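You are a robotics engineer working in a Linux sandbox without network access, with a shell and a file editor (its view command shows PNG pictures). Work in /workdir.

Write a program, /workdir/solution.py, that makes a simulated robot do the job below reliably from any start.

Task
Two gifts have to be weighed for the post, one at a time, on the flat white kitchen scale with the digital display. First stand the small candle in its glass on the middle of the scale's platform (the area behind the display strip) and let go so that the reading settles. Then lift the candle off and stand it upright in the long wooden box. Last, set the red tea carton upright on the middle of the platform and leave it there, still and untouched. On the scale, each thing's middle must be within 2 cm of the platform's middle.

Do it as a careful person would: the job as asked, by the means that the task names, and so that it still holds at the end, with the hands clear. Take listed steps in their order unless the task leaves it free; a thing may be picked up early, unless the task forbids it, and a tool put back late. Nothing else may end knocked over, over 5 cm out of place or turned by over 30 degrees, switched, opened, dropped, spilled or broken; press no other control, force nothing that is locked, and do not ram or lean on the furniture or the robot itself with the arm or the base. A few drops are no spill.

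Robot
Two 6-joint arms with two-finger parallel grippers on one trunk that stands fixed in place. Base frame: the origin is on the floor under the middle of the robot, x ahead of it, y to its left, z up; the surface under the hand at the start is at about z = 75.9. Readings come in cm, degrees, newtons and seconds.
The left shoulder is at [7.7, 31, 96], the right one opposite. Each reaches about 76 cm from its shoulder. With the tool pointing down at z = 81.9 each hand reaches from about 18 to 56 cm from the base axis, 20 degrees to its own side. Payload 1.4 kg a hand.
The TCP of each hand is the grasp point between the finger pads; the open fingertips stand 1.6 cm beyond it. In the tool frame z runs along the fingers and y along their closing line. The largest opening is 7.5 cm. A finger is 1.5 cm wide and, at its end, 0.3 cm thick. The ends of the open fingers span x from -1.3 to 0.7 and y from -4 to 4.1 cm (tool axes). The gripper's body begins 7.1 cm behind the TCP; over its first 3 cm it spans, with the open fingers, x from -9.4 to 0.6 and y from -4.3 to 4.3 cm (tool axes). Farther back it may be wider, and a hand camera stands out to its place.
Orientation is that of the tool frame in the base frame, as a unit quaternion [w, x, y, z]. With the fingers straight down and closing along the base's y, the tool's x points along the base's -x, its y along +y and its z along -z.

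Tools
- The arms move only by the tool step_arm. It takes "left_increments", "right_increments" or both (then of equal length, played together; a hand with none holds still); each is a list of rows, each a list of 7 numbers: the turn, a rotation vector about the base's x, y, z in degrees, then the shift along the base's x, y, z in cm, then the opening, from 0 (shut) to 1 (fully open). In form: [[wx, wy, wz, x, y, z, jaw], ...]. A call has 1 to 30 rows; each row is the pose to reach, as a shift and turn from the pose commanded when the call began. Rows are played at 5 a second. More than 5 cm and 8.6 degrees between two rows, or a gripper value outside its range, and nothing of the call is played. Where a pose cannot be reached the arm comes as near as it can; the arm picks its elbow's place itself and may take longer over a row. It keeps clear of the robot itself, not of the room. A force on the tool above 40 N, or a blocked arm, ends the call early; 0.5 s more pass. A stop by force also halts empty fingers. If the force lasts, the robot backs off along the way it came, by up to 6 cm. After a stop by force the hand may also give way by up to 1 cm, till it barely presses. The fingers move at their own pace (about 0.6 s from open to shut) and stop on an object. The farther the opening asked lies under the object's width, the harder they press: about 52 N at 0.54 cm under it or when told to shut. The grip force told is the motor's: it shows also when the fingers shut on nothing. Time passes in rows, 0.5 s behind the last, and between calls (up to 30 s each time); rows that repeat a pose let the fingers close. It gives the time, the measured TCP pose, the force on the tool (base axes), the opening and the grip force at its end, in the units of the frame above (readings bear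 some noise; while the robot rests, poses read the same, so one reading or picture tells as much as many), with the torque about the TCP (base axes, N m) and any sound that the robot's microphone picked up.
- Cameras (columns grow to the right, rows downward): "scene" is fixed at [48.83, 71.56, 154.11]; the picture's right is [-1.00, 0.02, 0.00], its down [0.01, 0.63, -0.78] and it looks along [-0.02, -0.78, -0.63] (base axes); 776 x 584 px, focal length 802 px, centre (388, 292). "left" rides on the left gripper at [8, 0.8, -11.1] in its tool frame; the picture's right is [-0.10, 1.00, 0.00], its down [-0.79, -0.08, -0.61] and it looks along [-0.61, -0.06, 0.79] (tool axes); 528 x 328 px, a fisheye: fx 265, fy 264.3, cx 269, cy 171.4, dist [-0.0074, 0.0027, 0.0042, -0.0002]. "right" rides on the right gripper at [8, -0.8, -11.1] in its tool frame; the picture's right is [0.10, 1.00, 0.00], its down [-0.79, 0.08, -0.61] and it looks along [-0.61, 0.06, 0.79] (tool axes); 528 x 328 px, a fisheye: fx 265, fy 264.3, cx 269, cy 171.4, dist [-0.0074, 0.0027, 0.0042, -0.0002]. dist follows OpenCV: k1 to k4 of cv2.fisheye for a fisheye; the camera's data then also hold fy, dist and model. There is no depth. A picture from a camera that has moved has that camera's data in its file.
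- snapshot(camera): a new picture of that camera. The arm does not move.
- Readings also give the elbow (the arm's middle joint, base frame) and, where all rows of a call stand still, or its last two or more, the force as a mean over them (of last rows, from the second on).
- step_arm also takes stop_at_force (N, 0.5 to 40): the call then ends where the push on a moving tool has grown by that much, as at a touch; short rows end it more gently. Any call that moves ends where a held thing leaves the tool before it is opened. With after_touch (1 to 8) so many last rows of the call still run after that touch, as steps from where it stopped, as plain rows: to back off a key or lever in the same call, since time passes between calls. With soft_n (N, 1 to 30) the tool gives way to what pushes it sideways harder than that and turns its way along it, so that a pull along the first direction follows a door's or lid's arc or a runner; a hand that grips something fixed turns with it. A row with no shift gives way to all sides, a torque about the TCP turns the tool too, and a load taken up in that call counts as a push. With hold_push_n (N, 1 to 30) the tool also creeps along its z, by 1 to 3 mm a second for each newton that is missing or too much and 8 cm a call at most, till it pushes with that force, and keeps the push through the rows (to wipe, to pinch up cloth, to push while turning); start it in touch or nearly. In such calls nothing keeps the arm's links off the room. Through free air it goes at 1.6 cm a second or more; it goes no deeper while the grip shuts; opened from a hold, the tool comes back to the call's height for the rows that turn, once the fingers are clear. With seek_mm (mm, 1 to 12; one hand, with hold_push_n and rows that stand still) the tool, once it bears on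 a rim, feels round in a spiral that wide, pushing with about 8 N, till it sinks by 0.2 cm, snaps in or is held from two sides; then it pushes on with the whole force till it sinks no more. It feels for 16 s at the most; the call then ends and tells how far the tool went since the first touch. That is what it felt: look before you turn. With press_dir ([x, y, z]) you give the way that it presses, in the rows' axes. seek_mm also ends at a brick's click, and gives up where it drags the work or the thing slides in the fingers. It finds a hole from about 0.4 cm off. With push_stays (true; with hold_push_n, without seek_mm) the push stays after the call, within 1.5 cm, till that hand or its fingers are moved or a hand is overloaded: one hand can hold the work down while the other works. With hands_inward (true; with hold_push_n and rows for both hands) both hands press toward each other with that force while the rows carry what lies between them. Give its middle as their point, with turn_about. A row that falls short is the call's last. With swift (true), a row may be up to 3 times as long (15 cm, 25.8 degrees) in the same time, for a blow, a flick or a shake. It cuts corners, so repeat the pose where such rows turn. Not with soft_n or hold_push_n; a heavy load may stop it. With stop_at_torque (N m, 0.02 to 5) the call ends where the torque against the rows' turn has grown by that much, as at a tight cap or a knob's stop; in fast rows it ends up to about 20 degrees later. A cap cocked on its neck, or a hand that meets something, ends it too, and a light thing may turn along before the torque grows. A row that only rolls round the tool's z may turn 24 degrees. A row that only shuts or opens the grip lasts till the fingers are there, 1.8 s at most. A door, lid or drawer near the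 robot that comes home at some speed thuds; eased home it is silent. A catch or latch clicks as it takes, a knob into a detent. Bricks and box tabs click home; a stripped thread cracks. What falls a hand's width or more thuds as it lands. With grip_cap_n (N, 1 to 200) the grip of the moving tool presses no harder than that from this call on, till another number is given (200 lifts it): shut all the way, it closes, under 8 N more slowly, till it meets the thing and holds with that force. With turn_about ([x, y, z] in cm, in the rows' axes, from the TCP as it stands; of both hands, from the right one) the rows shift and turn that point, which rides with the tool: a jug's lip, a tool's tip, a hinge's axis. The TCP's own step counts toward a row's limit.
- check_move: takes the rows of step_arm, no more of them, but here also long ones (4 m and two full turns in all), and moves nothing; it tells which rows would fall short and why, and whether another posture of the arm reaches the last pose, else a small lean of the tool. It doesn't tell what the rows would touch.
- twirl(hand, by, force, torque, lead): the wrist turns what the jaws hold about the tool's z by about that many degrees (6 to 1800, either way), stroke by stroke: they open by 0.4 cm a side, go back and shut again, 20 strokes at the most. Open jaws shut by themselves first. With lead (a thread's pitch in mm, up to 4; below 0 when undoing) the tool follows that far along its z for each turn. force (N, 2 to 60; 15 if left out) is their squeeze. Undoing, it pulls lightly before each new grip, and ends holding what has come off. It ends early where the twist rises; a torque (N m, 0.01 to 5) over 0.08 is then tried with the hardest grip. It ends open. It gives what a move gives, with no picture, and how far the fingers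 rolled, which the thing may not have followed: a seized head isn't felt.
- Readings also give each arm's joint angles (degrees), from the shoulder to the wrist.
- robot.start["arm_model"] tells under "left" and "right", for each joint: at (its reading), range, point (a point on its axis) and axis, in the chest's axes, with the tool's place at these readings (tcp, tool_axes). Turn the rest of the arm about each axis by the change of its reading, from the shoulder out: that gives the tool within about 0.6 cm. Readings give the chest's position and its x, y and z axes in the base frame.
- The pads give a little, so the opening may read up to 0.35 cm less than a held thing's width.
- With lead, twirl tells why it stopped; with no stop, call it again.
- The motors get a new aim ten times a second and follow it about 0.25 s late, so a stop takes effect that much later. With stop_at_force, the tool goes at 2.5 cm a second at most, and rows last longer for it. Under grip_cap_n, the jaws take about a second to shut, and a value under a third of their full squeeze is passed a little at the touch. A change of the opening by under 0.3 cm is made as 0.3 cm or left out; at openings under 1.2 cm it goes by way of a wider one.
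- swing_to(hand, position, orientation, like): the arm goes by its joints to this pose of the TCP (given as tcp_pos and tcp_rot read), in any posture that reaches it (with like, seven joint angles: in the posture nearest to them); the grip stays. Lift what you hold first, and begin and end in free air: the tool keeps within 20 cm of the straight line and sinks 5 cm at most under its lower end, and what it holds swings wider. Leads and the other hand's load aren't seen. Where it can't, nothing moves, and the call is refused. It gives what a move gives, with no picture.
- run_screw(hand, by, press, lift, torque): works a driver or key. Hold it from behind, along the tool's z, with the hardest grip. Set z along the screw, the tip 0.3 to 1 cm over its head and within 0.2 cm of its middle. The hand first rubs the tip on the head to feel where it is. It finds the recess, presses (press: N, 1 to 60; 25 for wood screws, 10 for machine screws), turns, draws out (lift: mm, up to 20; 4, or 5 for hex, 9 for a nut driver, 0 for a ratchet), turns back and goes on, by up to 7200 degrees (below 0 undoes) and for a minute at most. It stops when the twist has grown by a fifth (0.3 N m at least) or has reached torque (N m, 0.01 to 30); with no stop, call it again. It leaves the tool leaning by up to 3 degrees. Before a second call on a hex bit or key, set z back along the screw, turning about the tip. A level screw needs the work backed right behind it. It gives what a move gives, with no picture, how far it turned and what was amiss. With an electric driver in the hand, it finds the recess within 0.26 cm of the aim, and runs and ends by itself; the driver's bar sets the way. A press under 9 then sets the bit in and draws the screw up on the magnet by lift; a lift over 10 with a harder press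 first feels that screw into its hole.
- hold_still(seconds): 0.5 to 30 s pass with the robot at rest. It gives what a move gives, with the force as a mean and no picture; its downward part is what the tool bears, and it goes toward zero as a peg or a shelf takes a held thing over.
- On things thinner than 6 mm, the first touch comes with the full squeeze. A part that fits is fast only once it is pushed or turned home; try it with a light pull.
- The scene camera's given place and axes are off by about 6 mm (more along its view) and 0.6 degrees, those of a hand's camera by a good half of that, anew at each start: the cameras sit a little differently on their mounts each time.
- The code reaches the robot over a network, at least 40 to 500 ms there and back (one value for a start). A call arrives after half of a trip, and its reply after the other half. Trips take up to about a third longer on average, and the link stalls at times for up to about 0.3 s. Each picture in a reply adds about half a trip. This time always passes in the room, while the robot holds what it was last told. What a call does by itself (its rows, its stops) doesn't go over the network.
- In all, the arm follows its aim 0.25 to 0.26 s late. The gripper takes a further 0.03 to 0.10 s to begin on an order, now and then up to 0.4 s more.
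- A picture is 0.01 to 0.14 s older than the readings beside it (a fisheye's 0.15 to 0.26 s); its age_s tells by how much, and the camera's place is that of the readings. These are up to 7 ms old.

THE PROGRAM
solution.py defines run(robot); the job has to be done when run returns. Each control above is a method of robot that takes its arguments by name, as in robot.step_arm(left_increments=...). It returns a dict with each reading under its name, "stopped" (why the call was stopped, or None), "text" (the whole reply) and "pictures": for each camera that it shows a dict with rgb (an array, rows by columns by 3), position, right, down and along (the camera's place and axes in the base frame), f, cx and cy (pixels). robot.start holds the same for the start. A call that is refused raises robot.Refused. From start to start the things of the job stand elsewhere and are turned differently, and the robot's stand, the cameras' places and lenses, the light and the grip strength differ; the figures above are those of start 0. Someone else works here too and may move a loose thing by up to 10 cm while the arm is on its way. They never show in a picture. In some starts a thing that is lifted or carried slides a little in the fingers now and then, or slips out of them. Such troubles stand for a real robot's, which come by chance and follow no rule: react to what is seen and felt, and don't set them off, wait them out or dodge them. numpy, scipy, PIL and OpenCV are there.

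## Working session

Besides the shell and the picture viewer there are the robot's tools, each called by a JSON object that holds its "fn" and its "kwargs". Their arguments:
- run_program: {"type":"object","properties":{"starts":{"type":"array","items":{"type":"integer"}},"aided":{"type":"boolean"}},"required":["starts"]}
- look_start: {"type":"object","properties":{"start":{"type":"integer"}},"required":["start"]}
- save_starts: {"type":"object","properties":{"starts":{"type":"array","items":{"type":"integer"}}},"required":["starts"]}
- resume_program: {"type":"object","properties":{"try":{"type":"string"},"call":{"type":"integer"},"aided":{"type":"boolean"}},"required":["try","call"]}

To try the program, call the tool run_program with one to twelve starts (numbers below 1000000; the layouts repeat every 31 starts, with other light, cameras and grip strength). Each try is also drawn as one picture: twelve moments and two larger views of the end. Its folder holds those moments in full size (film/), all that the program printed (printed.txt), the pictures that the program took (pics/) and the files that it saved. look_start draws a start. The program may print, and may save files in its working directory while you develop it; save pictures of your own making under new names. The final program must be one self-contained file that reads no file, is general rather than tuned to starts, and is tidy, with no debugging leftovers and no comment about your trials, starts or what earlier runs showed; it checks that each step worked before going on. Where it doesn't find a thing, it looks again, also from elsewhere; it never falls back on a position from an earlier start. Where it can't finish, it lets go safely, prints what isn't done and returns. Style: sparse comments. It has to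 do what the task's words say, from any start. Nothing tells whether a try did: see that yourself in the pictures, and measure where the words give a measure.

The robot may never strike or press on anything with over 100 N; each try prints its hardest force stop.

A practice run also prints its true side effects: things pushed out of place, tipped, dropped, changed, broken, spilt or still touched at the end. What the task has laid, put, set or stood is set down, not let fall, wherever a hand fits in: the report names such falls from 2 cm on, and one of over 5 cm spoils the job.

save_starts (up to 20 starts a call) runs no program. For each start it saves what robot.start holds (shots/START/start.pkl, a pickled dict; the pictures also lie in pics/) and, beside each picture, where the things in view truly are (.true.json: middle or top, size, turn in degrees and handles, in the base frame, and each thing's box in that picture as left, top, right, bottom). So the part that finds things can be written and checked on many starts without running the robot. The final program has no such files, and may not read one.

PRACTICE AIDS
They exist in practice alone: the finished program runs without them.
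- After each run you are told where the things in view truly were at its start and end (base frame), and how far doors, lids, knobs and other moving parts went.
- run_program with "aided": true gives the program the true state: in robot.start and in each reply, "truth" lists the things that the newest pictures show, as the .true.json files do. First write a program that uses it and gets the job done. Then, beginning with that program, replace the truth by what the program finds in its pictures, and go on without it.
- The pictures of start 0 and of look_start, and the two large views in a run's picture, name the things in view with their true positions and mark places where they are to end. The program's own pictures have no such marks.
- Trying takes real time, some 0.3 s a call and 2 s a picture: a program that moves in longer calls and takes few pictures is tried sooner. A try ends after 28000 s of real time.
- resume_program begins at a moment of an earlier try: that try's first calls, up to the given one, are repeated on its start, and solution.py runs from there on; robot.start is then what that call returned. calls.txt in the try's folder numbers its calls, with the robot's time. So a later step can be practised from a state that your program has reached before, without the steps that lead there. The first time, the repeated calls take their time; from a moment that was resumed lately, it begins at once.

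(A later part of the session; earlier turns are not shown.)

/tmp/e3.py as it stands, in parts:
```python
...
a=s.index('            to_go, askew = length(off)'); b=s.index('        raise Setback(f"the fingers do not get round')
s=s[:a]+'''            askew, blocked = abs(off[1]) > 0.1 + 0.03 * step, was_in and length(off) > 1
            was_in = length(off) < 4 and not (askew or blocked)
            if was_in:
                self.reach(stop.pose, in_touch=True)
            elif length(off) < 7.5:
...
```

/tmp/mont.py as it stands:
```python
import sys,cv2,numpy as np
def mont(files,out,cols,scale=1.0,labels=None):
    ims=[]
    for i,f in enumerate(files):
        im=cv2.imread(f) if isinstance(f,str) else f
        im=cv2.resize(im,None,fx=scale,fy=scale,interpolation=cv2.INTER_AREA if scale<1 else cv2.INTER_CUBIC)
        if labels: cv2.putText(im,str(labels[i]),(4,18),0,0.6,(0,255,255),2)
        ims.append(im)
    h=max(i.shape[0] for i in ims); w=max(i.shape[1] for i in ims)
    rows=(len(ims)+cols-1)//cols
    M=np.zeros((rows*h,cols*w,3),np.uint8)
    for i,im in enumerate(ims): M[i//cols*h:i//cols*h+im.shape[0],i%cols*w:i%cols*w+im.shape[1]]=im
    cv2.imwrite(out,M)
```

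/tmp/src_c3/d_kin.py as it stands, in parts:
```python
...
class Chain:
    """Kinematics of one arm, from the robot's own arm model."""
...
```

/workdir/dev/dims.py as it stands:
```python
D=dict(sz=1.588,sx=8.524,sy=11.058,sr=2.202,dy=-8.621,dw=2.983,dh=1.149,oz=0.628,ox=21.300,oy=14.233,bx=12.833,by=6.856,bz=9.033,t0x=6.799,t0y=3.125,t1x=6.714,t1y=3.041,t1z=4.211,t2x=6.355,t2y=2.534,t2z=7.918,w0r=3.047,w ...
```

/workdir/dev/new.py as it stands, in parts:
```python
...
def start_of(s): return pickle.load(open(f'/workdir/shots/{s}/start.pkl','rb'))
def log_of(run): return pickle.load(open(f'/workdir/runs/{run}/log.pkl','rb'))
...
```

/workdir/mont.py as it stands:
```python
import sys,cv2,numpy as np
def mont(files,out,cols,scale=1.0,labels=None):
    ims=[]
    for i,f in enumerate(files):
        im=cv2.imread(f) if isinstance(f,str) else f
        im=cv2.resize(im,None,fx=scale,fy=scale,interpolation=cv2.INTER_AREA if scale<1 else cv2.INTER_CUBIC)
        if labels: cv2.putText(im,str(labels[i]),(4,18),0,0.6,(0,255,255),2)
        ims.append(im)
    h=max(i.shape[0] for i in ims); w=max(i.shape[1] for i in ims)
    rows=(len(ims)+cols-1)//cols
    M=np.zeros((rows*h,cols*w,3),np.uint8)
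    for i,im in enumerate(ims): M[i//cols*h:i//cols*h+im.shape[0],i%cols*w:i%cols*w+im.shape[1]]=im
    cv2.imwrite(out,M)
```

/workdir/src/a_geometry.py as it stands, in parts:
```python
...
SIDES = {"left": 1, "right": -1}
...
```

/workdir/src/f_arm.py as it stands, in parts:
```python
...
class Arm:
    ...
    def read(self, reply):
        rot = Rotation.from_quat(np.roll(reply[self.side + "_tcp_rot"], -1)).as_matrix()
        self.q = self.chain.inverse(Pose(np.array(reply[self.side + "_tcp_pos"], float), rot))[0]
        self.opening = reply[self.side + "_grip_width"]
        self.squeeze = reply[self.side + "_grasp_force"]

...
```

```bash
cd /workdir && grep -vE "routes|follow" runs/010_start7/dev.txt | cut -c1-190 | head -120
```

```text
[13 t32] find scale in ['scene'] [  0.43  52.45  -4.95 315.8 ] [  0.41  52.53  -5.02 315.77] [  0.26  52.38  -4.88 135.8 ]
[13 t32] find box in ['scene'] [ 0.08 30.1   1.05 24.22] [  0.07  32.35   8.55 116.85] [  0.05  32.35 -26.47 135.25]
[13 t32] find carton in ['scene'] [  0.38  64.45 -19.27  45.78] [  0.21  64.68 -20.02  44.22] [  0.19  64.38 -18.98  58.45]
[13 t32] find tray in ['scene'] [ 0.41 76.9  14.1  95.8 ] [ 0.4  77.05 14.02 95.78] [  0.07  81.48 -41.25 122.65]
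[13 t32] find box in ['left'] [  0.33  33.77  10.05 108.42] [  0.33  33.7   10.2  108.42] [  0.2   33.02  12.75 106.83]
[13 t32] find scale in ['scene', 'left', 'left', 'right', 'right'] [  1.48  51.25  -5.25 314.2 ] [  1.47  51.17  -5.18 314.2 ] [  0.86  51.25  -5.25 134.2 ]
[13 t32] find box in ['scene', 'left', 'left', 'right', 'right'] [  1.13  33.25  10.2  107.38] [  1.11  33.1   10.28 107.38] [  1.1   33.17   9.98 108.42]
[13 t32] find carton in ['scene', 'left', 'left', 'right', 'right'] [  1.8   63.33 -19.5   42.62] [  1.79  63.25 -19.43  44.2 ] [  1.58  63.25 -18.98  46.85]
[13 t32] find tray in ['scene', 'left', 'left', 'right', 'right'] [ 0.77 76.38 13.72 94.2 ] [ 0.5  76.45 12.98 98.45] [ 0.09 81.18 23.62 33.15]
[13 t32] find lamp in ['scene', 'left', 'left', 'right', 'right'] [ 0.73 83.45 12.12  0.  ] [ 0.64 83.86 11.96  0.  ] [ 0.58 82.49 11.64  0.  ]
[13 t32] find shaker in ['scene', 'left', 'left', 'right', 'right'] [ 1.67 75.29 -0.64  0.  ] [ 1.67 75.26 -0.68  0.  ] [ 1.28 80.06  2.64  0.  ]
[13 t32] find second shaker in ['scene', 'left', 'left', 'right', 'right'] [ 1.28 80.06  2.64  0.  ] [ 1.28 79.98  2.8   0.  ] [ 1.27 80.09  2.68  0.  ]
[13 t32] find napkins in ['scene', 'left', 'left', 'right', 'right'] [ 0.91 70.9  22.05 84.75] [ 0.89 70.83 22.12 85.8 ] [ 0.59 69.78 22.05 71.55]
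[13 t32] find candle in ['scene', 'left', 'left', 'right', 'right'] [ 1.25 70.2  10.72  0.  ] [ 1.22 69.92 10.56  0.  ] [ 1.19 70.48 10.76  0.  ]
[13 t32]  view 0 scene scale:0.77/0.9 box:0.84/0.1 carton:0.71/1.0 tray:0.77/0.9 lamp:0.53/0.9 shaker:0.88/1.0 second:0.90/1.0 napkin:0.58/1.0 candle:0.74/0.7
[13 t32]  view 1 left scale:0.73/0.5 box:0.78/0.7 carton:0.80/0.8 tray:0.49/0.6 shaker:0.89/0.7 napkin:0.60/0.8
[13 t32]  view 2 left scale:0.65/0.7 box:0.80/0.3 carton:0.76/1.0 tray:0.56/0.7 lamp:0.61/0.6 shaker:0.88/1.0 second:0.88/1.0 napkin:0.65/1.0 candle:0.68/1.0
[13 t32]  view 3 right scale:0.72/0.9 box:0.67/0.9 carton:0.69/0.6 tray:0.72/0.3 napkin:0.49/0.1 candle:0.70/0.7
[13 t32]  view 4 right scale:0.63/1.0 box:0.67/1.0 carton:0.73/1.0 tray:0.44/0.7 lamp:0.76/0.9 shaker:0.46/0.5 second:0.64/0.4 napkin:0.60/1.0 candle:0.54/1.0
[13 t32]     scale true [50.73 -5.07 76.9 ] tilt 0 err [ 0.55 -0.13  0.  ] yaw -0.3 
[13 t32]     box true [32.4  9.8 80.5] tilt 0 err [0.76 0.42 0.01] yaw -1.3 
[13 t32]     carton true [ 62.9 -19.1  79.9] tilt 0 err [ 0.5  -0.31 -0.  ] yaw -1.1 
[13 t32]     candle true [69.8 11.1 80.1] tilt 0 err [ 0.68 -0.41  0.  ] yaw 0.0 
[13 t32] plan candle (np.float64(6.374400028660614), Grasp(side='left', yaw=np.float64(13.331344519916644), pitch=60, height=5.2, slope=30))
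[16 t68]  view 5 left scale:0.82/0.1 tray:0.58/0.6 lamp:0.74/0.3 shaker:0.44/1.0 second:0.81/0.5 napkin:0.66/0.9 candle:0.62/1.0
[16 t68]  view 6 scene scale:0.89/0.2 box:0.73/0.7 tray:0.75/0.7 lamp:0.52/0.9 shaker:0.88/1.0 second:0.90/1.0 napkin:0.56/1.0 candle:0.75/0.7
[16 t68]     scale true [50.73 -5.07 76.9 ] tilt 0 err [ 0.91 -0.26  0.01] yaw -0.4 
[16 t68]     box true [32.4  9.8 80.5] tilt 0 err [ 1.09  0.24 -0.  ] yaw -0.8 
[16 t68]     carton true [ 62.9 -19.1  79.9] tilt 0 err [ 0.87 -0.47  0.  ] yaw -1.2 
[16 t68]     candle true [69.8 11.1 80.1] tilt 0 err [ 1.14 -0.59  0.01] yaw 0.0 
[16 t68] off [-1.58 -0.69 10.79]
[18 t72]  view 7 left scale:0.81/0.1 tray:0.57/0.5 lamp:0.60/0.2 shaker:0.54/1.0 second:0.42/0.3 napkin:0.61/0.8 candle:0.57/1.0
[18 t72]     scale true [50.73 -5.07 76.9 ] tilt 0 err [ 1.01 -0.31  0.01] yaw -0.2 
[18 t72]     box true [32.4  9.8 80.5] tilt 0 err [ 1.18  0.18 -0.  ] yaw -0.7 
[18 t72]     carton true [ 62.9 -19.1  79.9] tilt 0 err [ 0.97 -0.53  0.  ] yaw -1.2 
[18 t72]     candle true [69.8 11.1 80.1] tilt 0 err [ 1.37 -0.69  0.01] yaw 0.0 
[18 t72] off [-0.37  0.24  6.27]
[20 t76]  view 8 left tray:0.47/0.5 lamp:0.44/0.1 shaker:0.63/1.0 second:0.47/0.4 napkin:0.61/0.8 candle:0.58/1.0
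[20 t76]     scale true [50.73 -5.07 76.9 ] tilt 0 err [ 1.07 -0.34  0.01] yaw -0.2 
[20 t76]     box true [32.4  9.8 80.5] tilt 0 err [ 1.23  0.16 -0.01] yaw -0.8 
[20 t76]     carton true [ 62.9 -19.1  79.9] tilt 0 err [ 1.02 -0.56  0.  ] yaw -1.3 
[20 t76]     candle true [69.8 11.1 80.1] tilt 0 err [ 1.62 -0.83  0.02] yaw 0.0 
[20 t76] off [-0.33 -0.1   3.33]
[22 t79]  view 9 left tray:0.54/0.1 shaker:0.71/1.0 second:0.63/0.5 napkin:0.59/0.7 candle:0.65/1.0
[22 t79]     scale true [50.73 -5.07 76.9 ] tilt 0 err [ 1.17 -0.38  0.01] yaw -0.3 
[22 t79]     box true [32.4  9.8 80.5] tilt 0 err [ 1.34  0.13 -0.  ] yaw -0.8 
[22 t79]     carton true [ 62.9 -19.1  79.9] tilt 0 err [ 1.12 -0.61  0.  ] yaw -1.3 
[22 t79]     candle true [69.8 11.1 80.1] tilt 0 err [ 2.11 -1.03  0.02] yaw 0.0 
[22 t79] off [ 0.3  -0.06  0.4 ]
[26 t84]  view 10 left tray:0.54/0.2 shaker:0.63/1.0 second:0.56/0.6 napkin:0.60/0.8 candle:0.72/0.9
[26 t84]  view 11 scene scale:0.91/0.1 box:0.70/0.5 carton:0.82/0.3 tray:0.75/0.7 lamp:0.51/0.9 second:0.90/1.0 napkin:0.59/0.9 candle:0.58/0.2
[26 t84]     scale true [50.73 -5.07 76.9 ] tilt 0 err [ 1.21 -0.38  0.01] yaw -0.1 
[26 t84]     box true [32.4  9.8 80.5] tilt 0 err [ 1.41  0.07 -0.  ] yaw -0.4 
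[26 t84]     carton true [ 62.9 -19.1  79.9] tilt 0 err [ 1.2  -0.62  0.  ] yaw -1.4 
[26 t84]     candle true [68.7 11.6 80.8] tilt 2 err [ 2.03 -1.19  0.13] yaw 0.0 [-0.1  -0.17  0.23 -0.1   0.01  0.12]
[30 t96]  view 12 left scale:0.57/0.4 box:0.64/0.2 carton:0.71/0.8 candle:0.67/0.9
[30 t96]  view 13 scene scale:0.90/0.1 box:0.72/0.6 tray:0.76/0.8 lamp:0.51/0.9 shaker:0.89/1.0 second:0.90/1.0 napkin:0.57/1.0
[30 t96]     scale true [50.73 -5.07 76.9 ] tilt 0 err [ 1.39 -0.44  0.03] yaw -0.5 
[30 t96]     box true [32.4  9.8 80.5] tilt 0 err [ 1.78 -0.29 -0.02] yaw -0.5 
[30 t96]     carton true [ 62.9 -19.1  79.9] tilt 0 err [ 1.42 -0.72 -0.01] yaw -1.1 
[30 t96]     candle true [51.4 -3.3 83.1] tilt 3 err [ 1.86 -0.58 -0.05] yaw 0.0 [-0.32  1.47  0.68 -0.07 -0.02  0.07]
[32 t101] down 0.5 [ 0.01 -0.09 -0.06]
[36 t107]  view 14 left scale:0.58/0.5 box:0.76/0.4 carton:0.74/1.0 tray:0.63/0.2 shaker:0.67/0.5 candle:0.51/1.0
[36 t107]  view 15 scene scale:0.91/0.1 box:0.71/0.4 carton:0.77/0.4 tray:0.76/0.6 lamp:0.51/0.9 second:0.90/0.8 napkin:0.54/1.0
[36 t107]     scale true [50.73 -5.07 76.9 ] tilt 0 err [ 1.5  -0.49  0.04] yaw -0.4 
[36 t107]     box true [32.4  9.8 80.5] tilt 0 err [ 1.88 -0.32 -0.02] yaw -0.3 
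[36 t107]     carton true [ 62.9 -19.1  79.9] tilt 0 err [ 1.48 -0.73 -0.01] yaw -1.1 
[36 t107]     candle true [51.6 -3.8 81.1] tilt 0 err [ 1.85 -0.5  -0.  ] yaw 0.0 
[37 t114] plan candle (np.float64(0.22879365189583203), Grasp(side='right', yaw=np.float64(28.457415148304715), pitch=25, height=4.4, slope=65))
[41 t130]  view 16 right scale:0.81/0.3 box:0.74/0.3 carton:0.71/1.0 tray:0.60/0.4 lamp:0.79/0.5 shaker:0.49/0.5 second:0.63/0.5 napkin:0.65/0.3 candle:0.62/1.0
[41 t130]  view 17 scene scale:0.76/0.8 box:0.82/0.2 carton:0.67/0.6 tray:0.77/0.9 lamp:0.51/0.9 shaker:0.89/1.0 second:0.90/1.0 napkin:0.55/1.0 candle:0.69/1.0
[41 t130]     scale true [50.73 -5.07 76.9 ] tilt 0 err [ 1.4  -0.66  0.03] yaw -0.8 
[41 t130]     box true [32.4  9.8 80.5] tilt 0 err [ 1.67 -0.39 -0.02] yaw -0.9 
[41 t130]     carton true [ 62.9 -19.1  79.9] tilt 0 err [ 1.3  -0.92 -0.01] yaw -1.4 
[41 t130]     candle true [51.6 -3.8 81.1] tilt 0 err [ 1.34 -0.85 -0.01] yaw 0.0 
[41 t130] off [ 1.05 -0.01 11.32]
[43 t134]  view 18 right scale:0.79/0.3 box:0.70/0.3 carton:0.73/0.8 tray:0.46/0.2 lamp:0.76/0.5 shaker:0.58/0.4 napkin:0.72/0.2 candle:0.62/1.0
[43 t134]     scale true [50.73 -5.07 76.9 ] tilt 0 err [ 1.38 -0.71  0.03] yaw -1.0 
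[43 t134]     box true [32.4  9.8 80.5] tilt 0 err [ 1.59 -0.39 -0.01] yaw -1.1 
[43 t134]     carton true [ 62.9 -19.1  79.9] tilt 0 err [ 1.26 -1.   -0.01] yaw -1.4 
[43 t134]     candle true [51.6 -3.8 81.1] tilt 0 err [ 1.23 -0.92 -0.  ] yaw 0.0 
[43 t134] off [ 0.16 -0.08  6.06]
[46 t139]  view 19 right scale:0.79/0.3 box:0.65/0.2 carton:0.70/0.6 lamp:0.75/0.5 napkin:0.73/0.1 candle:0.59/1.0
[46 t139]     scale true [50.73 -5.07 76.9 ] tilt 0 err [ 1.35 -0.74  0.03] yaw -1.1 
[46 t139]     box true [32.4  9.8 80.5] tilt 0 err [ 1.53 -0.41 -0.01] yaw -1.3 
[46 t139]     carton true [ 62.9 -19.1  79.9] tilt 0 err [ 1.24 -1.08 -0.01] yaw -1.4 
[46 t139]     candle true [51.6 -3.8 81.1] tilt 0 err [ 1.21 -0.9  -0.  ] yaw 0.0 
[46 t139] off [ 0.05 -0.06  3.05]
[48 t142]  view 20 right scale:0.80/0.3 box:0.56/0.2 carton:0.67/0.6 lamp:0.79/0.1 napkin:0.74/0.1 candle:0.57/0.9
[48 t142]     scale true [50.73 -5.07 76.9 ] tilt 0 err [ 1.31 -0.77  0.03] yaw -1.2 
[48 t142]     box true [32.4  9.8 80.5] tilt 0 err [ 1.51 -0.44 -0.01] yaw -1.4 
[48 t142]     carton true [ 62.9 -19.1  79.9] tilt 0 err [ 1.2  -1.19 -0.01] yaw -1.3 
[48 t142]     candle true [51.6 -3.8 81.1] tilt 0 err [ 1.18 -0.93  0.  ] yaw 0.0 
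[48 t142] off [-0.13  0.01  0.07]
[52 t147]  view 21 right scale:0.76/0.3 box:0.58/0.2 carton:0.68/0.6 lamp:0.80/0.2 candle:0.60/0.8
[52 t147]  view 22 scene scale:0.74/0.8 box:0.82/0.2 carton:0.62/0.3 tray:0.77/0.9 lamp:0.49/0.9 shaker:0.89/1.0 second:0.90/1.0 napkin:0.48/1.0 candle:0.76/0.4
[52 t147]     scale true [50.73 -5.07 76.9 ] tilt 0 err [ 1.29 -0.76  0.03] yaw -1.0 
[52 t147]     box true [32.4  9.8 80.5] tilt 0 err [ 1.49 -0.39 -0.02] yaw -1.3 
[52 t147]     carton true [ 62.9 -19.1  79.9] tilt 0 err [ 1.22 -1.21 -0.01] yaw -1.2 
[52 t147]     candle true [51.3 -4.  83. ] tilt 0 err [ 1.13 -0.9   0.12] yaw 0.0 [-0.06  0.68  0.03 -0.03 -0.02  0.  ]
[55 t154]  view 23 right scale:0.70/0.7 box:0.70/0.5 carton:0.75/0.6 tray:0.71/0.3 shaker:0.85/0.8 napkin:0.52/0.1 candle:0.53/0.8
[55 t154]  view 24 scene scale:0.86/0.4 box:0.83/0.1 carton:0.70/1.0 tray:0.77/0.9 lamp:0.52/0.9 shaker:0.89/1.0 second:0.90/1.0 napkin:0.55/1.0
[55 t154]     scale true [50.73 -5.07 76.9 ] tilt 0 err [ 1.21 -0.86  0.04] yaw -0.9 
[55 t154]     box true [32.4  9.8 80.5] tilt 0 err [ 1.4  -0.39 -0.02] yaw -1.6 
[55 t154]     carton true [ 62.9 -19.1  79.9] tilt 0 err [ 1.16 -1.27 -0.01] yaw -1.2 
[55 t154]     candle true [32.6  9.2 90.2] tilt 1 err [ 1.41 -0.21  0.11] yaw 0.0 [ 0.03 -0.8  -0.04 -0.2  -0.01  0.16]
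[57 t162] down 0.5 [-0.24 -0.38 -0.12]
[61 t168] MOVED box [  0.32  33.8    9.41 107.38] [  0.41  34.03   9.64 107.38]
[61 t168]  view 25 right scale:0.71/0.8 box:0.68/0.8 carton:0.75/0.7 tray:0.42/0.6 napkin:0.52/0.4
[61 t168]  view 26 scene scale:0.77/0.9 box:0.83/0.1 carton:0.70/1.0 tray:0.77/0.9 lamp:0.52/0.9 shaker:0.89/1.0 second:0.90/1.0 napkin:0.55/1.0
[61 t168]     scale true [50.73 -5.07 76.9 ] tilt 0 err [ 1.18 -0.86  0.04] yaw -0.8 
[61 t168]     box true [32.4  9.8 80.5] tilt 0 err [ 1.56 -0.18 -0.  ] yaw -1.8 
[61 t168]     carton true [ 62.9 -19.1  79.9] tilt 0 err [ 1.12 -1.27 -0.01] yaw -1.4 
[61 t168]     candle true [32.2  9.1 80. ] tilt 0 err [ 1.32 -0.13  0.  ] yaw 0.0 
[64 t173]  view 27 right scale:0.73/0.9 box:0.65/0.8 carton:0.68/0.9 tray:0.62/0.4 lamp:0.81/0.7 shaker:0.54/1.0 second:0.66/0.7
[64 t173]  view 28 scene scale:0.76/0.9 box:0.83/0.2 carton:0.71/1.0 tray:0.77/0.9 lamp:0.51/0.9 shaker:0.89/1.0 second:0.90/1.0 napkin:0.54/1.0
[64 t173]     scale true [50.73 -5.07 76.9 ] tilt 0 err [ 1.12 -0.86  0.04] yaw -0.8 
[64 t173]     box true [32.4  9.8 80.5] tilt 0 err [ 1.49 -0.24 -0.  ] yaw -2.0 
[64 t173]     carton true [ 62.9 -19.1  79.9] tilt 0 err [ 1.03 -1.24 -0.01] yaw -1.6 
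[64 t173]     candle true [32.2  9.1 80. ] tilt 0 err [ 1.32 -0.13  0.  ] yaw 0.0 
```

```bash
cd /workdir && cat > /tmp/q.py <<'E'
exec(open('/workdir/dev/new.py').read())
for s in range(40):
    st=start_of(s); print(s,*[np.round(st[k+'_tcp_pos']).astype(int) for k in SIDES],*[np.round(np.delete(st[k+'_joint angles'],2)).astype(int) for k in SIDES],np.round(st['chest position'],1),np.round(st['chest axes'][2],3)[:2]*100)
c=Chain(st,'left'); print(c.low,c.high)
E
python3 /tmp/q.py; python3 - <<'E'
import cv2,numpy as np
ims=[cv2.imread('/workdir/runs/010_start7/v%02d.jpg'%i) for i in (25,26,27,29,31)]+[cv2.imread('/workdir/shots/28/pics/000_scene.png')]
ims=[cv2.resize(i,(600,400)) for i in ims]
cv2.imwrite('/tmp/v/a.jpg',np.vstack([np.hstack(ims[i:i+3]) for i in range(0,6,3)]))
E
```

```text
0 [ 27  45 101] [ 30 -15  97] [-30   5  92  83  91 -30] [28 10 97 73 90 28] [ 0.  0. 96.] [0. 0.]
1 [34 19 94] [ 27 -46  98] [18 17 94 69 90 18] [-32   5  99  76  90 -32] [ 0.  0. 96.] [0. 0.]
2 [35 50 94] [ 40 -30  94] [-31  25  82  72  90 -31] [ 0 24 83 72 90  0] [-0.  0. 96.] [0. 0.]
3 [27 46 97] [ 31 -13  99] [-32   5 102  73  91 -32] [30 14 87 78 90 30] [ 0.  0. 96.] [0. 0.]
4 [35 18 94] [ 40 -30  94] [20 19 91 70 90 20] [ 0 24 83 72 90  0] [-0.  0. 96.] [0. 0.]
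5 [36 16 94] [ 27 -46  97] [22 22 86 71 90 22] [-32   5 101  74  90 -32] [-0. -0. 96.] [0. 0.]
6 [ 28  44 100] [ 31 -30 100] [-28   5  94  81  91 -28] [ 0  4 95 81 90  0] [ 0. -0. 96.] [0. 0.]
7 [27 46 98] [ 37 -15  94] [-32   5  99  76  90 -32] [24 25 83 72 90 24] [ 0. -0. 96.] [0. 0.]
8 [26 46 98] [ 37 -14  94] [-33   5 100  74  90 -33] [24 25 82 72 90 24] [ 0. -0. 96.] [0. 0.]
9 [37 15 94] [ 27 -46  97] [24 24 83 72 90 23] [-32   5 101  74  91 -32] [-0.  0. 96.] [0. 0.]
10 [ 25  10 101] [ 27 -46  98] [40  8 88 83 90 40] [-32   5 100  75  90 -32] [ 0. -0. 96.] [0. 0.]
11 [ 31  12 100] [ 31 -30 100] [32 16 82 81 90 31] [ 0  4 97 79 90  0] [ 0.  0. 96.] [0. 0.]
12 [ 25  11 102] [ 36 -15  94] [39  7 89 84 90 39] [23 24 84 72 90 23] [ 0.  0. 96.] [0. 0.]
13 [36 15 94] [ 33 -22  99] [23 23 85 72 90 23] [15 11 91 78 90 15] [ 0.  0. 96.] [0. 0.]
14 [31 12 94] [ 34 -52  94] [31 17 94 69 90 31] [-34  25  82  72  90 -34] [-0.  0. 96.] [0. 0.]
15 [37 15 94] [ 34 -20  94] [23 24 84 72 90 23] [17 15 96 69 90 17] [-0. -0. 96.] [0. 0.]
16 [36 16 94] [ 27 -46  97] [22 22 87 71 91 22] [-32   5 101  74  90 -32] [ 0.  0. 96.] [0. 0.]
17 [ 30  15 101] [ 27 -46  97] [28 11 86 83 90 28] [-32   6 102  73  91 -32] [ 0.  0. 96.] [0. 0.]
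18 [35 20 94] [ 34 -52  94] [18 16 95 69 90 18] [-34  25  82  72  91 -34] [-0.  0. 96.] [0. 0.]
19 [31 11 99] [ 31 -30  99] [32 18 82 80 90 32] [ 0  4 98 78 90  0] [ 0. -0. 96.] [0. 0.]
20 [31 13 99] [ 31 -30  99] [30 14 87 78 90 30] [ 0  4 99 77 90  0] [ 0.  0. 96.] [0. 0.]
21 [ 29  17 101] [ 33 -51  95] [25  6 90 84 90 26] [-34  24  83  72  90 -34] [ 0.  0. 96.] [0. 0.]
22 [ 31  13 100] [ 30 -15 102] [30 15 84 82 90 30] [28 11 83 86 90 28] [-0.  0. 96.] [0. 0.]
23 [34 50 94] [ 40 -30  94] [-32  25  82  72  90 -32] [ 0 24 83 72 90  0] [-0. -0. 96.] [0. 0.]
24 [ 30  14 101] [ 27 -46 100] [29 13 83 84 90 29] [-32   5  94  80  91 -32] [-0.  0. 96.] [0. 0.]
25 [30 15 98] [ 27 -46  97] [28  9 95 75 90 28] [-32   5 101  74  91 -32] [ 0.  0. 96.] [0. 0.]
26 [35 18 94] [ 40 -30  94] [20 19 91 70 90 20] [ 0 24 83 72 90  0] [ 0. -0. 96.] [0. 0.]
27 [ 31  13 100] [ 27 -46  96] [30 14 83 82 90 30] [-32   6 103  71  91 -32] [-0.  0. 96.] [0. 0.]
28 [24 31 87] [ 24 -31  88] [  0 -52 164  28  90 -16] [  0 -51 164  28  90 -16] [-0.4 -0.5 96. ] [-0.4 -0.4]
29 [32 11 94] [ 36 -17  94] [32 18 92 70 90 32] [21 21 88 71 90 21] [-0. -0. 96.] [0. 0.]
30 [ 25  11 102] [ 40 -30  88] [39  7 88 85 90 39] [ 0 27 93 60 90  0] [-0.  0. 96.] [0. 0.]
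31 [37 14 94] [ 38 -23  94] [24 25 82 72 90 24] [11 21 88 71 90 11] [-0.  0. 96.] [0. 0.]
32 [34 20 97] [ 36 -17  94] [18 15 90 75 90 18] [21 21 88 71 90 21] [-0.  0. 96.] [0. 0.]
33 [ 28  44 101] [ 31 -30 101] [-28   6  93  81  90 -28] [ 0  4 94 82 90  0] [ 0. -0. 96.] [0. 0.]
34 [33 52 94] [ 36 -16  94] [-35  24  83  72  91 -34] [22 22 87 71 90 22] [ 0.  0. 96.] [0. 0.]
35 [ 30  14 101] [ 31 -30 101] [30 13 84 83 90 29] [ 0  4 94 82 90  0] [ 0.  0. 96.] [0. 0.]
36 [35 19 94] [ 36 -16  94] [19 18 92 70 90 19] [22 22 87 71 90 22] [ 0.  0. 96.] [0. 0.]
37 [36 15 94] [ 40 -30  94] [23 23 85 72 90 23] [ 0 24 83 72 90  0] [ 0.  0. 96.] [0. 0.]
38 [ 30  15 100] [ 30 -16 100] [29 12 86 83 90 29] [27  9 91 80 90 27] [ 0.  0. 96.] [0. 0.]
39 [38 17 94] [ 36 -17  94] [19 26 81 73 90 19] [21 21 88 71 90 21] [ 0. -0. 96.] [0. 0.]
[-148.  -88.    2.  -88.    2. -118.] [173. 118. 175.  88. 178. 118.]
```

View /tmp/v/a.jpg

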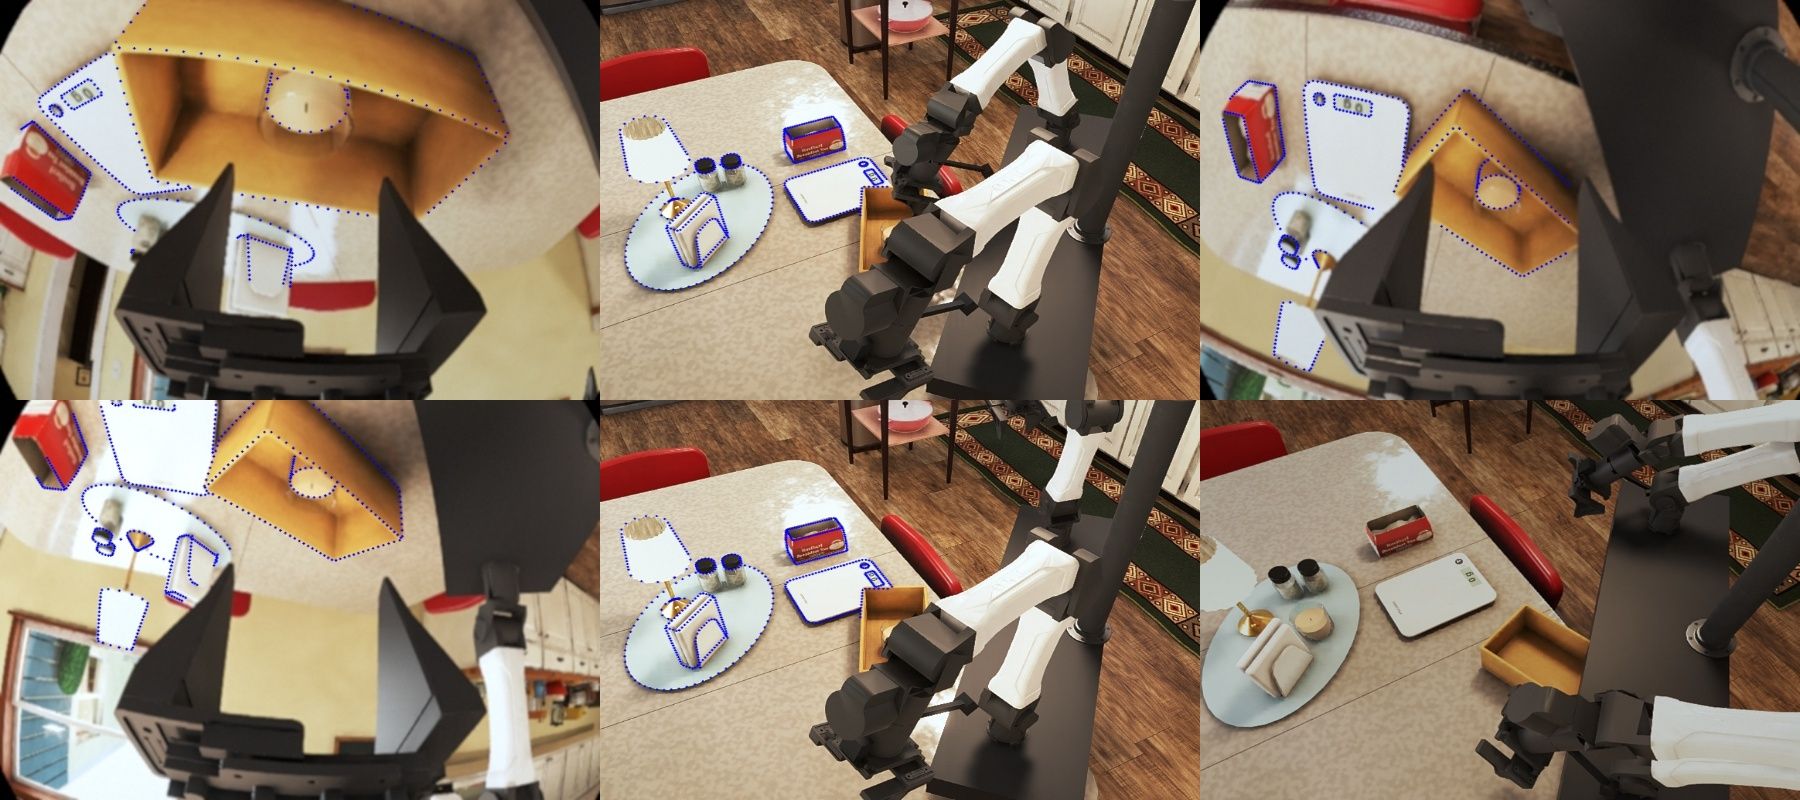

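```bash
cd /workdir && grep -vE "routes|find|     (scale|box|carton) |^(left|right|chest)" runs/010_start22/dev.txt | awk -F'[[ ]' '$2>=14 && $2<=60' | cut -c1-170 | head -75; cat dev/tr.py; python3 dev/tr.py 010_start22 22 32 left "jar candle"
```

```text
[14 t67]   follow left n=24 miss [-0.02 -0.12 -0.02] [ 1.  1. -1. -1.  1.  1.] [-0.1  -0.09  0.22 -0.25  0.02 -0.12] 7.5
[16 t67]  view 5 left carton:0.60/0.1 tray:0.65/0.4 lamp:0.65/0.4 shaker:0.71/1.0 napkin:0.61/0.9 candle:0.64/0.9
[16 t67]  view 6 scene scale:0.89/0.3 box:0.65/0.7 tray:0.71/0.6 lamp:0.62/0.7 shaker:0.87/1.0 second:0.89/1.0 napkin:0.52/1.0 candle:0.76/0.6
[16 t67]     candle true [73.3  7.6 80.1] tilt 0 err [ 0.88 -0.2   0.  ] yaw 0.0 
[16 t67] off [ 1.16 -0.61 10.36]
[17 t72]   follow left n=8 miss [-0.07  0.21  0.09] [-1.  1. -1.  1. -1. -1.] [ 0.16  0.44 -0.46 -0.21  0.13 -0.  ] 7.5
[18 t72]  view 7 left tray:0.63/0.3 lamp:0.57/0.3 shaker:0.63/1.0 second:0.50/0.8 napkin:0.53/0.8 candle:0.61/0.9
[18 t72]     candle true [73.3  7.6 80.1] tilt 0 err [ 1.09 -0.19  0.  ] yaw 0.0 
[18 t72] off [ 1.18 -0.04  6.05]
[19 t75]   follow left n=6 miss [-0.11  0.14 -0.15] [-1.  1. -1.  1. -1. -1.] [-0.    0.18 -0.56  0.12 -0.31 -0.02] 7.5
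[20 t76]   follow left n=1 miss [-0.03 -0.14 -0.05] [ 1.  1. -1.  0. -0. -0.] [-0.12 -0.29  0.63 -0.48 -0.16  0.09] 7.5
[21 t77]   follow left n=1 miss [-0.11  0.15 -0.04] [-1. -1.  1.  0. -0. -0.] [ 0.08  0.42 -0.73 -0.45 -0.14 -0.06] 7.5
[22 t78]   follow left n=1 miss [-0.11 -0.11 -0.05] [ 1.  1. -1.  0. -0. -0.] [-0.07  0.42 -0.98  0.2   0.14  0.14] 7.5
[23 t78]  view 8 left tray:0.51/0.2 lamp:0.51/0.2 shaker:0.57/1.0 second:0.55/0.3 napkin:0.56/0.8 candle:0.56/1.0
[23 t78]     candle true [73.3  7.6 80.1] tilt 0 err [ 1.27 -0.43  0.01] yaw 0.0 
[23 t78] off [ 0.43 -0.27  3.03]
[24 t81]   follow left n=3 miss [-0.03  0.04  0.03] [ 1.  1. -1.  1.  1.  1.] [ 0.01  0.33 -0.69  0.49  0.01  0.14] 7.5
[25 t81]  view 9 left tray:0.52/0.2 lamp:0.62/0.2 shaker:0.62/1.0 second:0.68/0.4 napkin:0.55/0.8 candle:0.57/1.0
[25 t81]     candle true [73.3  7.6 80.1] tilt 0 err [ 1.41 -0.52  0.02] yaw 0.0 
[25 t81] off [ 0.75 -0.17  3.02]
[26 t84] STOPPED time_s: 84.3
[26 t84] AGAIN stopped in row 8 (left hand): the arm was blocked; the commanded pose is now the measured one
[27 t88]   follow left n=12 miss [ 0.77 -0.04  1.93] [ 1. -1.  1.  1.  1.  1.] [ 0.28  1.59 -0.01  1.1   0.17  0.31] 7.5
[29 t88]  view 10 left shaker:0.51/0.5
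[29 t88]  view 11 scene scale:0.76/0.2 box:0.64/0.5 tray:0.66/0.5 lamp:0.63/0.7 shaker:0.87/1.0 second:0.89/1.0 napkin:0.53/1.0
[29 t88]     candle true [72.6  8.3 80.1] tilt 0 err [ 2.12 -1.22  0.02] yaw 0.0 
[30 t94]   follow left n=15 miss [ 0.62 -0.14  1.51] [-1. -1.  1.  1. -1. -1.] [ 0.39 -1.35  4.92 -2.71  0.32 -0.39] 7.5
[32 t94] MOVED candle [ 0.42 74.27  7.53  0.  ] [ 0.72 73.64  7.88  0.  ]
[32 t94]  view 12 left scale:0.48/0.6 box:0.77/0.6 carton:0.54/0.1 tray:0.71/0.4 lamp:0.38/0.2 shaker:0.86/0.8 second:0.87/0.5 napkin:0.56/0.5 candle:0.71/1.0
[32 t94]  view 13 scene scale:0.88/0.4 box:0.66/0.9 carton:0.68/1.0 tray:0.76/0.7 lamp:0.63/0.7 shaker:0.87/1.0 second:0.89/1.0 napkin:0.52/1.0 candle:0.76/0.7
[32 t94]     candle true [72.6  8.3 80.1] tilt 0 err [ 0.97 -0.23 -0.  ] yaw 0.0 
[32 t94] plan candle (np.float64(11.15092782662617), Grasp(side='left', yaw=np.float64(4.515527724273255), pitch=65, height=5.2, slope=25))
[33 t100]   follow left n=14 miss [ 1.23 -0.44  2.22] [ 1.  1. -1. -1.  1.  1.] [ 0.1   0.32  2.56  0.32 -0.3  -0.02] 7.5
[35 t100]  view 14 left carton:0.58/0.1 tray:0.64/0.3 lamp:0.70/0.5 shaker:0.65/1.0 second:0.58/1.0 napkin:0.62/0.8 candle:0.61/0.7
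[35 t100]  view 15 scene scale:0.91/0.2 box:0.64/0.6 tray:0.72/0.6 lamp:0.63/0.7 shaker:0.87/1.0 second:0.89/1.0 napkin:0.52/1.0 candle:0.76/0.7
[35 t100]     candle true [72.6  8.3 80.1] tilt 0 err [ 1.02 -0.31 -0.  ] yaw 0.0 
[35 t100] off [ 2.69  0.53 10.75]
[36 t104]   follow left n=9 miss [ 0.53 -0.24  1.2 ] [-1.  1. -1.  1. -1. -1.] [-0.03  0.49  0.51  1.   -0.04  0.4 ] 7.5
[37 t106]   follow left n=1 miss [0.06 0.01 0.16] [-0.  1.  1.  0. -0. -0.] [-0.04  0.05  0.2   0.47 -0.21  0.3 ] 7.5
[38 t106]  view 16 left tray:0.61/0.4 lamp:0.61/0.3 shaker:0.66/1.0 second:0.61/0.8 napkin:0.63/0.8 candle:0.56/1.0
[38 t106]     candle true [72.6  8.3 80.1] tilt 0 err [ 1.1  -0.26  0.  ] yaw 0.0 
[38 t106] off [0.05 0.22 6.09]
[39 t109]   follow left n=6 miss [ 0.34 -0.23  0.59] [-1.  1. -1.  1. -1. -1.] [-0.13 -0.18  1.05  0.12 -0.24  0.13] 7.5
[40 t110]   follow left n=1 miss [ 0.1  -0.04  0.26] [-1. -1.  1.  0. -0. -0.] [ 0.04  0.23 -0.11  0.35  0.12  0.29] 7.5
[41 t110]  view 17 left tray:0.55/0.3 lamp:0.57/0.2 shaker:0.59/1.0 second:0.72/0.4 napkin:0.57/0.7 candle:0.63/1.0
[41 t110]     candle true [72.6  8.3 80.1] tilt 0 err [ 1.31 -0.34  0.  ] yaw 0.0 
[41 t110] off [ 0.03 -0.01  3.16]
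[42 t113]   follow left n=6 miss [ 0.19 -0.16 -0.26] [-1.  1. -1.  1. -1. -1.] [-0.09 -1.62  2.51 -0.61 -0.1   0.06] 7.5
[43 t113]  view 18 left tray:0.43/0.2 napkin:0.41/0.7
[43 t113]     candle true [72.6  8.3 80.1] tilt 0 err [ 1.29 -0.34  0.  ] yaw 0.0 
[43 t113] AGAIN the candle is not where it was
[44 t117]   follow left n=11 miss [-0.67  0.36 -0.88] [ 1. -1.  1. -1.  1.  1.] [ 0.07  0.34 -1.91  0.26  0.3   0.1 ] 7.5
[46 t117]  view 19 left lamp:0.52/0.3 napkin:0.54/0.8 candle:0.34/1.0
[46 t117]  view 20 scene scale:0.90/0.1 box:0.63/0.6 carton:0.62/0.1 tray:0.71/0.6 lamp:0.63/0.7 shaker:0.87/1.0 second:0.89/1.0 napkin:0.51/1.0 candle:0.75/0.6
[46 t117]     candle true [72.5  8.4 80.1] tilt 0 err [ 1.09 -0.41 -0.  ] yaw 0.0 
[46 t117] plan candle (np.float64(11.607727579464024), Grasp(side='left', yaw=np.float64(4.4605882720560714), pitch=65, height=5.2, slope=25))
[48 t117]  view 21 left scale:0.76/0.1 carton:0.65/0.2 tray:0.63/0.5 lamp:0.65/0.3 shaker:0.65/1.0 napkin:0.62/0.8 candle:0.62/1.0
[48 t117]  view 22 scene scale:0.90/0.1 box:0.63/0.6 carton:0.55/0.2 tray:0.71/0.6 lamp:0.63/0.7 shaker:0.87/1.0 second:0.89/1.0 napkin:0.52/1.0 candle:0.75/0.6
[48 t117]     candle true [72.5  8.4 80.1] tilt 0 err [ 0.95 -0.23  0.  ] yaw 0.0 
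[48 t117] off [-1.44 -0.24 10.42]
[49 t124]   follow left n=8 miss [ 0.37 -0.18  0.56] [-1.  1. -1.  1. -1. -1.] [-0.09 -0.23  1.22 -0.21 -0.34  0.17] 7.5
[50 t126]   follow left n=1 miss [ 0.37 -0.09  0.58] [-0. -1.  1.  0. -0. -0.] [ 0.1   0.01  1.06 -0.6   0.28  0.31] 7.5
[51 t127]   follow left n=1 miss [ 0.26 -0.3   0.56] [ 1. -1.  1.  0. -0. -0.] [-0.16  0.06  0.58 -0.3   0.22  0.29] 7.5
[52 t128]   follow left n=1 miss [ 0.24 -0.07  0.39] [-1. -0.  1.  0. -0. -0.] [ 0.07  0.12  0.35 -0.08  0.38  0.24] 7.5
[53 t128]  view 23 left tray:0.59/0.3 lamp:0.58/0.3 shaker:0.76/1.0 second:0.62/0.8 napkin:0.62/0.8 candle:0.56/1.0
[53 t128]     candle true [72.5  8.4 80.1] tilt 0 err [ 1.08 -0.21  0.  ] yaw 0.0 
[53 t128] off [0.4  0.32 6.12]
[54 t131]   follow left n=6 miss [ 0.31 -0.3   0.73] [-1.  1. -1.  1. -1. -1.] [-0.13  0.07  0.91 -0.01  0.06  0.27] 7.5
[55 t132]   follow left n=1 miss [ 0.11 -0.09  0.35] [-1.  1.  1.  0. -0. -0.] [-0.01  0.31 -0.14  0.38  0.18  0.22] 7.5
[56 t132]  view 24 left tray:0.53/0.3 lamp:0.56/0.2 shaker:0.60/1.0 second:0.70/0.4 napkin:0.57/0.7 candle:0.55/1.0
[56 t132]     candle true [72.5  8.4 80.1] tilt 0 err [ 1.22 -0.31  0.01] yaw 0.0 
[56 t132] off [0.3  0.06 3.16]
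[57 t135]   follow left n=6 miss [ 0.56 -0.3   1.11] [-1.  1. -1.  1. -1. -1.] [-0.   -0.74  3.05 -0.85  0.23 -0.05] 7.5
[58 t135]  view 25 left lamp:0.42/0.1 napkin:0.45/0.7 candle:0.31/0.9
[58 t135]     candle true [72.5  8.4 80.1] tilt 0 err [ 1.08 -0.22  0.01] yaw 0.0 
exec(open('/workdir/dev/new.py').read())
L=log_of(sys.argv[1]); a,b=int(sys.argv[2]),int(sys.argv[3]); s=sys.argv[4]; n=sys.argv[5]
for i in range(a,b+1):
    k,r=L[i]; t=[t for t in r.get('truth',[]) if NAMES.get(t['name'])==n and 'centre' in t]
    print(i,k[:4],len(r['kw'].get(s+'_increments',[])) if 'kw' in r else '',r.get(s+'_tcp_pos',''),r.get(s+'_grip_width',''),r.get(s+'_grasp_force',''),r.get(s+'_contact_force',''),'|',*[(x['centre'],x['yaw'],x['tilt']) for x in t],(r.get('stopped') or '')[:50],[ (x,r[x]) for x in r if 'sound' in x or 'heard' in x] or '')
22 step 2 [71.6, 7.85, 82.64] 7.5 0.0 [-0.9, 1.2, 0.7] |  
23 snap 0     |  
24 step 4 [71.84, 7.66, 82.89] 7.5 0.1 [-6.2, 3.7, 2.5] |  
25 snap 0     |  
26 step 8 [69.72, 9.62, 71.11] 7.5 0.0 [3.7, -1.7, -4.6] | stopped in row 8 (left hand): the arm was blocked; 
27 step 13 [66.23, 9.17, 83.14] 7.5 0.2 [-6.4, 4.4, -0.5] |  
28 snap 0     |  
29 snap 0     |  
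30 step 16 [32.23, 21.32, 104.51] 7.5 0.0 [-0.5, -0.2, -0.8] |  
31 snap 0     |  
32 snap 0     |  
```

```bash
cd /workdir && cat > /tmp/q.py <<'E'
exec(open('/workdir/dev/new.py').read())
L=log_of('010_start22'); c=Chain(L[0][1],'left'); print(np.degrees(c.forearm_bend),c.upper_arm,c.forearm)
for i in (17,19,22,24,26,27,30,33,36,39,42,44,57):
    r=L[i][1]; print(i,r['left_tcp_pos'],r['left_joint angles'],r['left_elbow'],r['left_contact_force'],r['time_s'],np.array(r['kw']['left_increments'][-1]))
print(L[26][1]['text']); print(np.array(L[26][1]['kw']['left_increments']))
E
python3 /tmp/q.py; grep -n "plan" runs/010_start22/dev.txt; python3 - <<'E'
import cv2,numpy as np
ims=[cv2.imread('/workdir/runs/010_start22/v%02d.jpg'%i) for i in (9,10,11,17,18,25)]
ims=[cv2.resize(i,(600,400)) for i in ims]
cv2.imwrite('/tmp/v/a.jpg',np.vstack([np.hstack(ims[i:i+3]) for i in range(0,6,3)]))
E
```

```text
13.769302614648847 26.397462782274687 25.21940969298483
17 [69.22, 7.75, 84.57] [25.2, 63.5, 0.0, 58.2, -0.3, 117.1, 12.0] [29.19, 19.11, 107.81] [-7.5, 2.4, 1.0] 71.7 [-0.02 -0.16  0.07  3.95  0.28 -2.39  1.  ]
19 [71.62, 8.1, 82.52] [23.9, 72.5, 0.0, 45.1, 3.5, 116.3, 11.1] [30.79, 18.99, 103.91] [-7.3, 3.7, 0.4] 74.7 [ 0.03 -0.06  0.03  2.41  0.37 -1.9   1.  ]
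22 [71.6, 7.85, 82.64] [24.1, 72.6, 0.0, 44.6, 3.9, 116.1, 11.1] [30.81, 18.89, 103.91] [-0.9, 1.2, 0.7] 78.2 [ 0.29  0.66 -0.35 -0.19 -0.38 -1.22  1.  ]
24 [71.84, 7.66, 82.89] [24.2, 73.1, 0.0, 43.3, 4.3, 116.1, 11.1] [30.89, 18.81, 103.7] [-6.2, 3.7, 2.5] 80.6 [-0.27 -0.13  0.51  0.16 -0.16  0.16  1.  ]
26 [69.72, 9.62, 71.11] [23.1, 95.1, 0.0, 16.7, 22.4, 115.0, 10.6] [32.0, 18.9, 93.69] [3.7, -1.7, -4.6] 84.3 [ 3.7   8.87 -0.42 -0.87  1.72 -8.68  1.  ]
27 [66.23, 9.17, 83.14] [25.0, 61.6, 0.0, 58.3, 12.2, 116.5, 11.8] [28.81, 19.31, 108.6] [-6.4, 4.4, -0.5] 87.7 [ 0.06 -0.23  0.22 -4.32 -0.41 10.53  1.  ]
30 [32.23, 21.32, 104.51] [18.0, 2.3, 0.0, 86.4, 80.4, 89.6, 0.5] [8.91, 29.1, 122.39] [-0.5, -0.2, -0.8] 94.0 [ -3.22  42.55 -16.98 -34.15  12.4   21.25   1.  ]
33 [64.5, 7.42, 87.49] [27.9, 49.7, 0.0, 79.6, -10.0, 119.8, 13.6] [25.61, 19.61, 113.1] [-3.5, 2.6, 1.8] 100.1 [ -3.77 -54.14  20.01  32.44 -14.14 -17.72   1.  ]
36 [68.31, 7.9, 84.54] [25.5, 60.5, 0.0, 65.5, -6.3, 117.6, 11.7] [28.51, 19.19, 108.99] [-5.5, 1.9, 0.1] 104.4 [ 1.14  1.45 -0.5   3.97  0.8  -3.04  1.  ]
39 [70.87, 8.34, 82.69] [24.0, 69.1, 0.0, 52.2, -1.0, 116.5, 11.2] [30.32, 19.11, 105.4] [-6.4, 2.5, 1.4] 108.6 [-0.83 -1.39  0.24  3.47  0.09 -0.14  1.  ]
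42 [73.51, 8.6, 80.61] [22.7, 82.4, 0.0, 29.5, 8.9, 115.2, 10.6] [32.01, 19.1, 99.51] [7.5, -3.8, -1.9] 112.8 [ 0.15  0.96 -0.05  2.7   0.24 -2.89  1.  ]
44 [63.2, 7.99, 84.4] [27.9, 51.0, 0.0, 82.2, -10.0, 119.4, 13.4] [25.91, 19.49, 112.6] [-2.5, 2.7, -3.3] 117.3 [-0.7  -2.07  0.18 -9.44 -1.43  6.19  1.  ]
57 [73.7, 8.55, 81.95] [22.6, 80.3, 0.0, 31.4, 7.8, 114.8, 10.6] [31.89, 19.22, 100.5] [5.2, -2.5, 1.5] 135.1 [-0.6  -0.82  0.09  3.1   0.02 -0.73  1.  ]
time_s: 84.3
left_tcp_pos: [69.72, 9.62, 71.11]
left_tcp_rot: [0.421, 0.015, 0.903, 0.081]
left_contact_force: [3.7, -1.7, -4.6]
left_ft_torque: [-0.01, 0.26, -0.02]
left_grip_width: 7.5
left_grasp_force: 0.0
left_joint angles: [23.1, 95.1, 0.0, 16.7, 22.4, 115.0, 10.6]
left_elbow: [32.0, 18.9, 93.69]
right_tcp_pos: [21.56, -52.2, 103.06]
right_tcp_rot: [0.155, 0.455, 0.873, -0.079]
right_contact_force: [0.0, 0.7, -0.4]
right_ft_torque: [0.04, 0.0, 0.04]
right_grip_width: 7.5
right_grasp_force: 0.1
right_joint angles: [-55.1, -8.1, 0.0, 100.4, 67.7, 89.8, 0.0]
right_elbow: [5.0, -28.61, 122.09]
left joints allow a turn about the tool's z of: [0.0, -110.0]
chest position: [-0.0, 0.0, 96.0]
chest axes: [[1.0, 0.0, 0.0], [0.0, 1.0, 0.0], [0.0, 0.0, 1.0]]
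stops so far: 1
stopped in row 8 (left hand): the arm was blocked; the commanded pose is now the measured one
[[ 0.26  0.12 -0.42  0.28  0.27 -0.19  1.  ]
 [ 0.25  0.19 -0.41  0.63  0.31 -0.56  1.  ]
 [ 0.24  0.3  -0.42  1.17  0.35 -1.12  1.  ]
 [ 0.23  0.42 -0.42  1.62  0.4  -1.64  1.  ]
 [ 1.32  3.07 -0.42  0.89  0.8  -3.9   1.  ]
 [ 2.42  5.73 -0.42  0.17  1.2  -6.16  1.  ]
 [ 3.7   8.87 -0.42 -0.87  1.72 -8.68  1.  ]
 [ 3.7   8.87 -0.42 -0.87  1.72 -8.68  1.  ]]
39:[13 t32] plan candle (np.float64(8.476550968249494), Grasp(side='left', yaw=np.float64(4.287624748209019), pitch=65, height=5.2, slope=40))
113:[32 t94] plan candle (np.float64(11.15092782662617), Grasp(side='left', yaw=np.float64(4.515527724273255), pitch=65, height=5.2, slope=25))
154:[46 t117] plan candle (np.float64(11.607727579464024), Grasp(side='left', yaw=np.float64(4.4605882720560714), pitch=65, height=5.2, slope=25))
261:[86 t175] plan candle (np.float64(11.369667900385776), Grasp(side='left', yaw=np.float64(4.456804572819387), pitch=70, height=5.2, slope=40))
366:[123 t232] plan candle (np.float64(13.055873826165843), Grasp(side='left', yaw=np.float64(4.502577772764855), pitch=70, height=5.2, slope=40))
470:[154 t281] plan candle (np.float64(12.719791777050899), Grasp(side='left', yaw=np.float64(4.464846232103451), pitch=70, height=5.2, slope=40))
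538:[182 t334] plan candle (np.float64(0.06255766281938917), Grasp(side='right', yaw=np.float64(24.65571406981125), pitch=25, height=4.4, slope=65))
598:[205 t386] plan carton (np.float64(1.9598683652066309), Grasp(side='right', yaw=np.float64(43.36632931295216), pitch=40, height=4.8, slope=50))
646:[223 t416] plan carton (np.float64(1.7119613628606651), Grasp(side='right', yaw=np.float64(41.85428831393823), pitch=40, height=4.8, slope=50))
```

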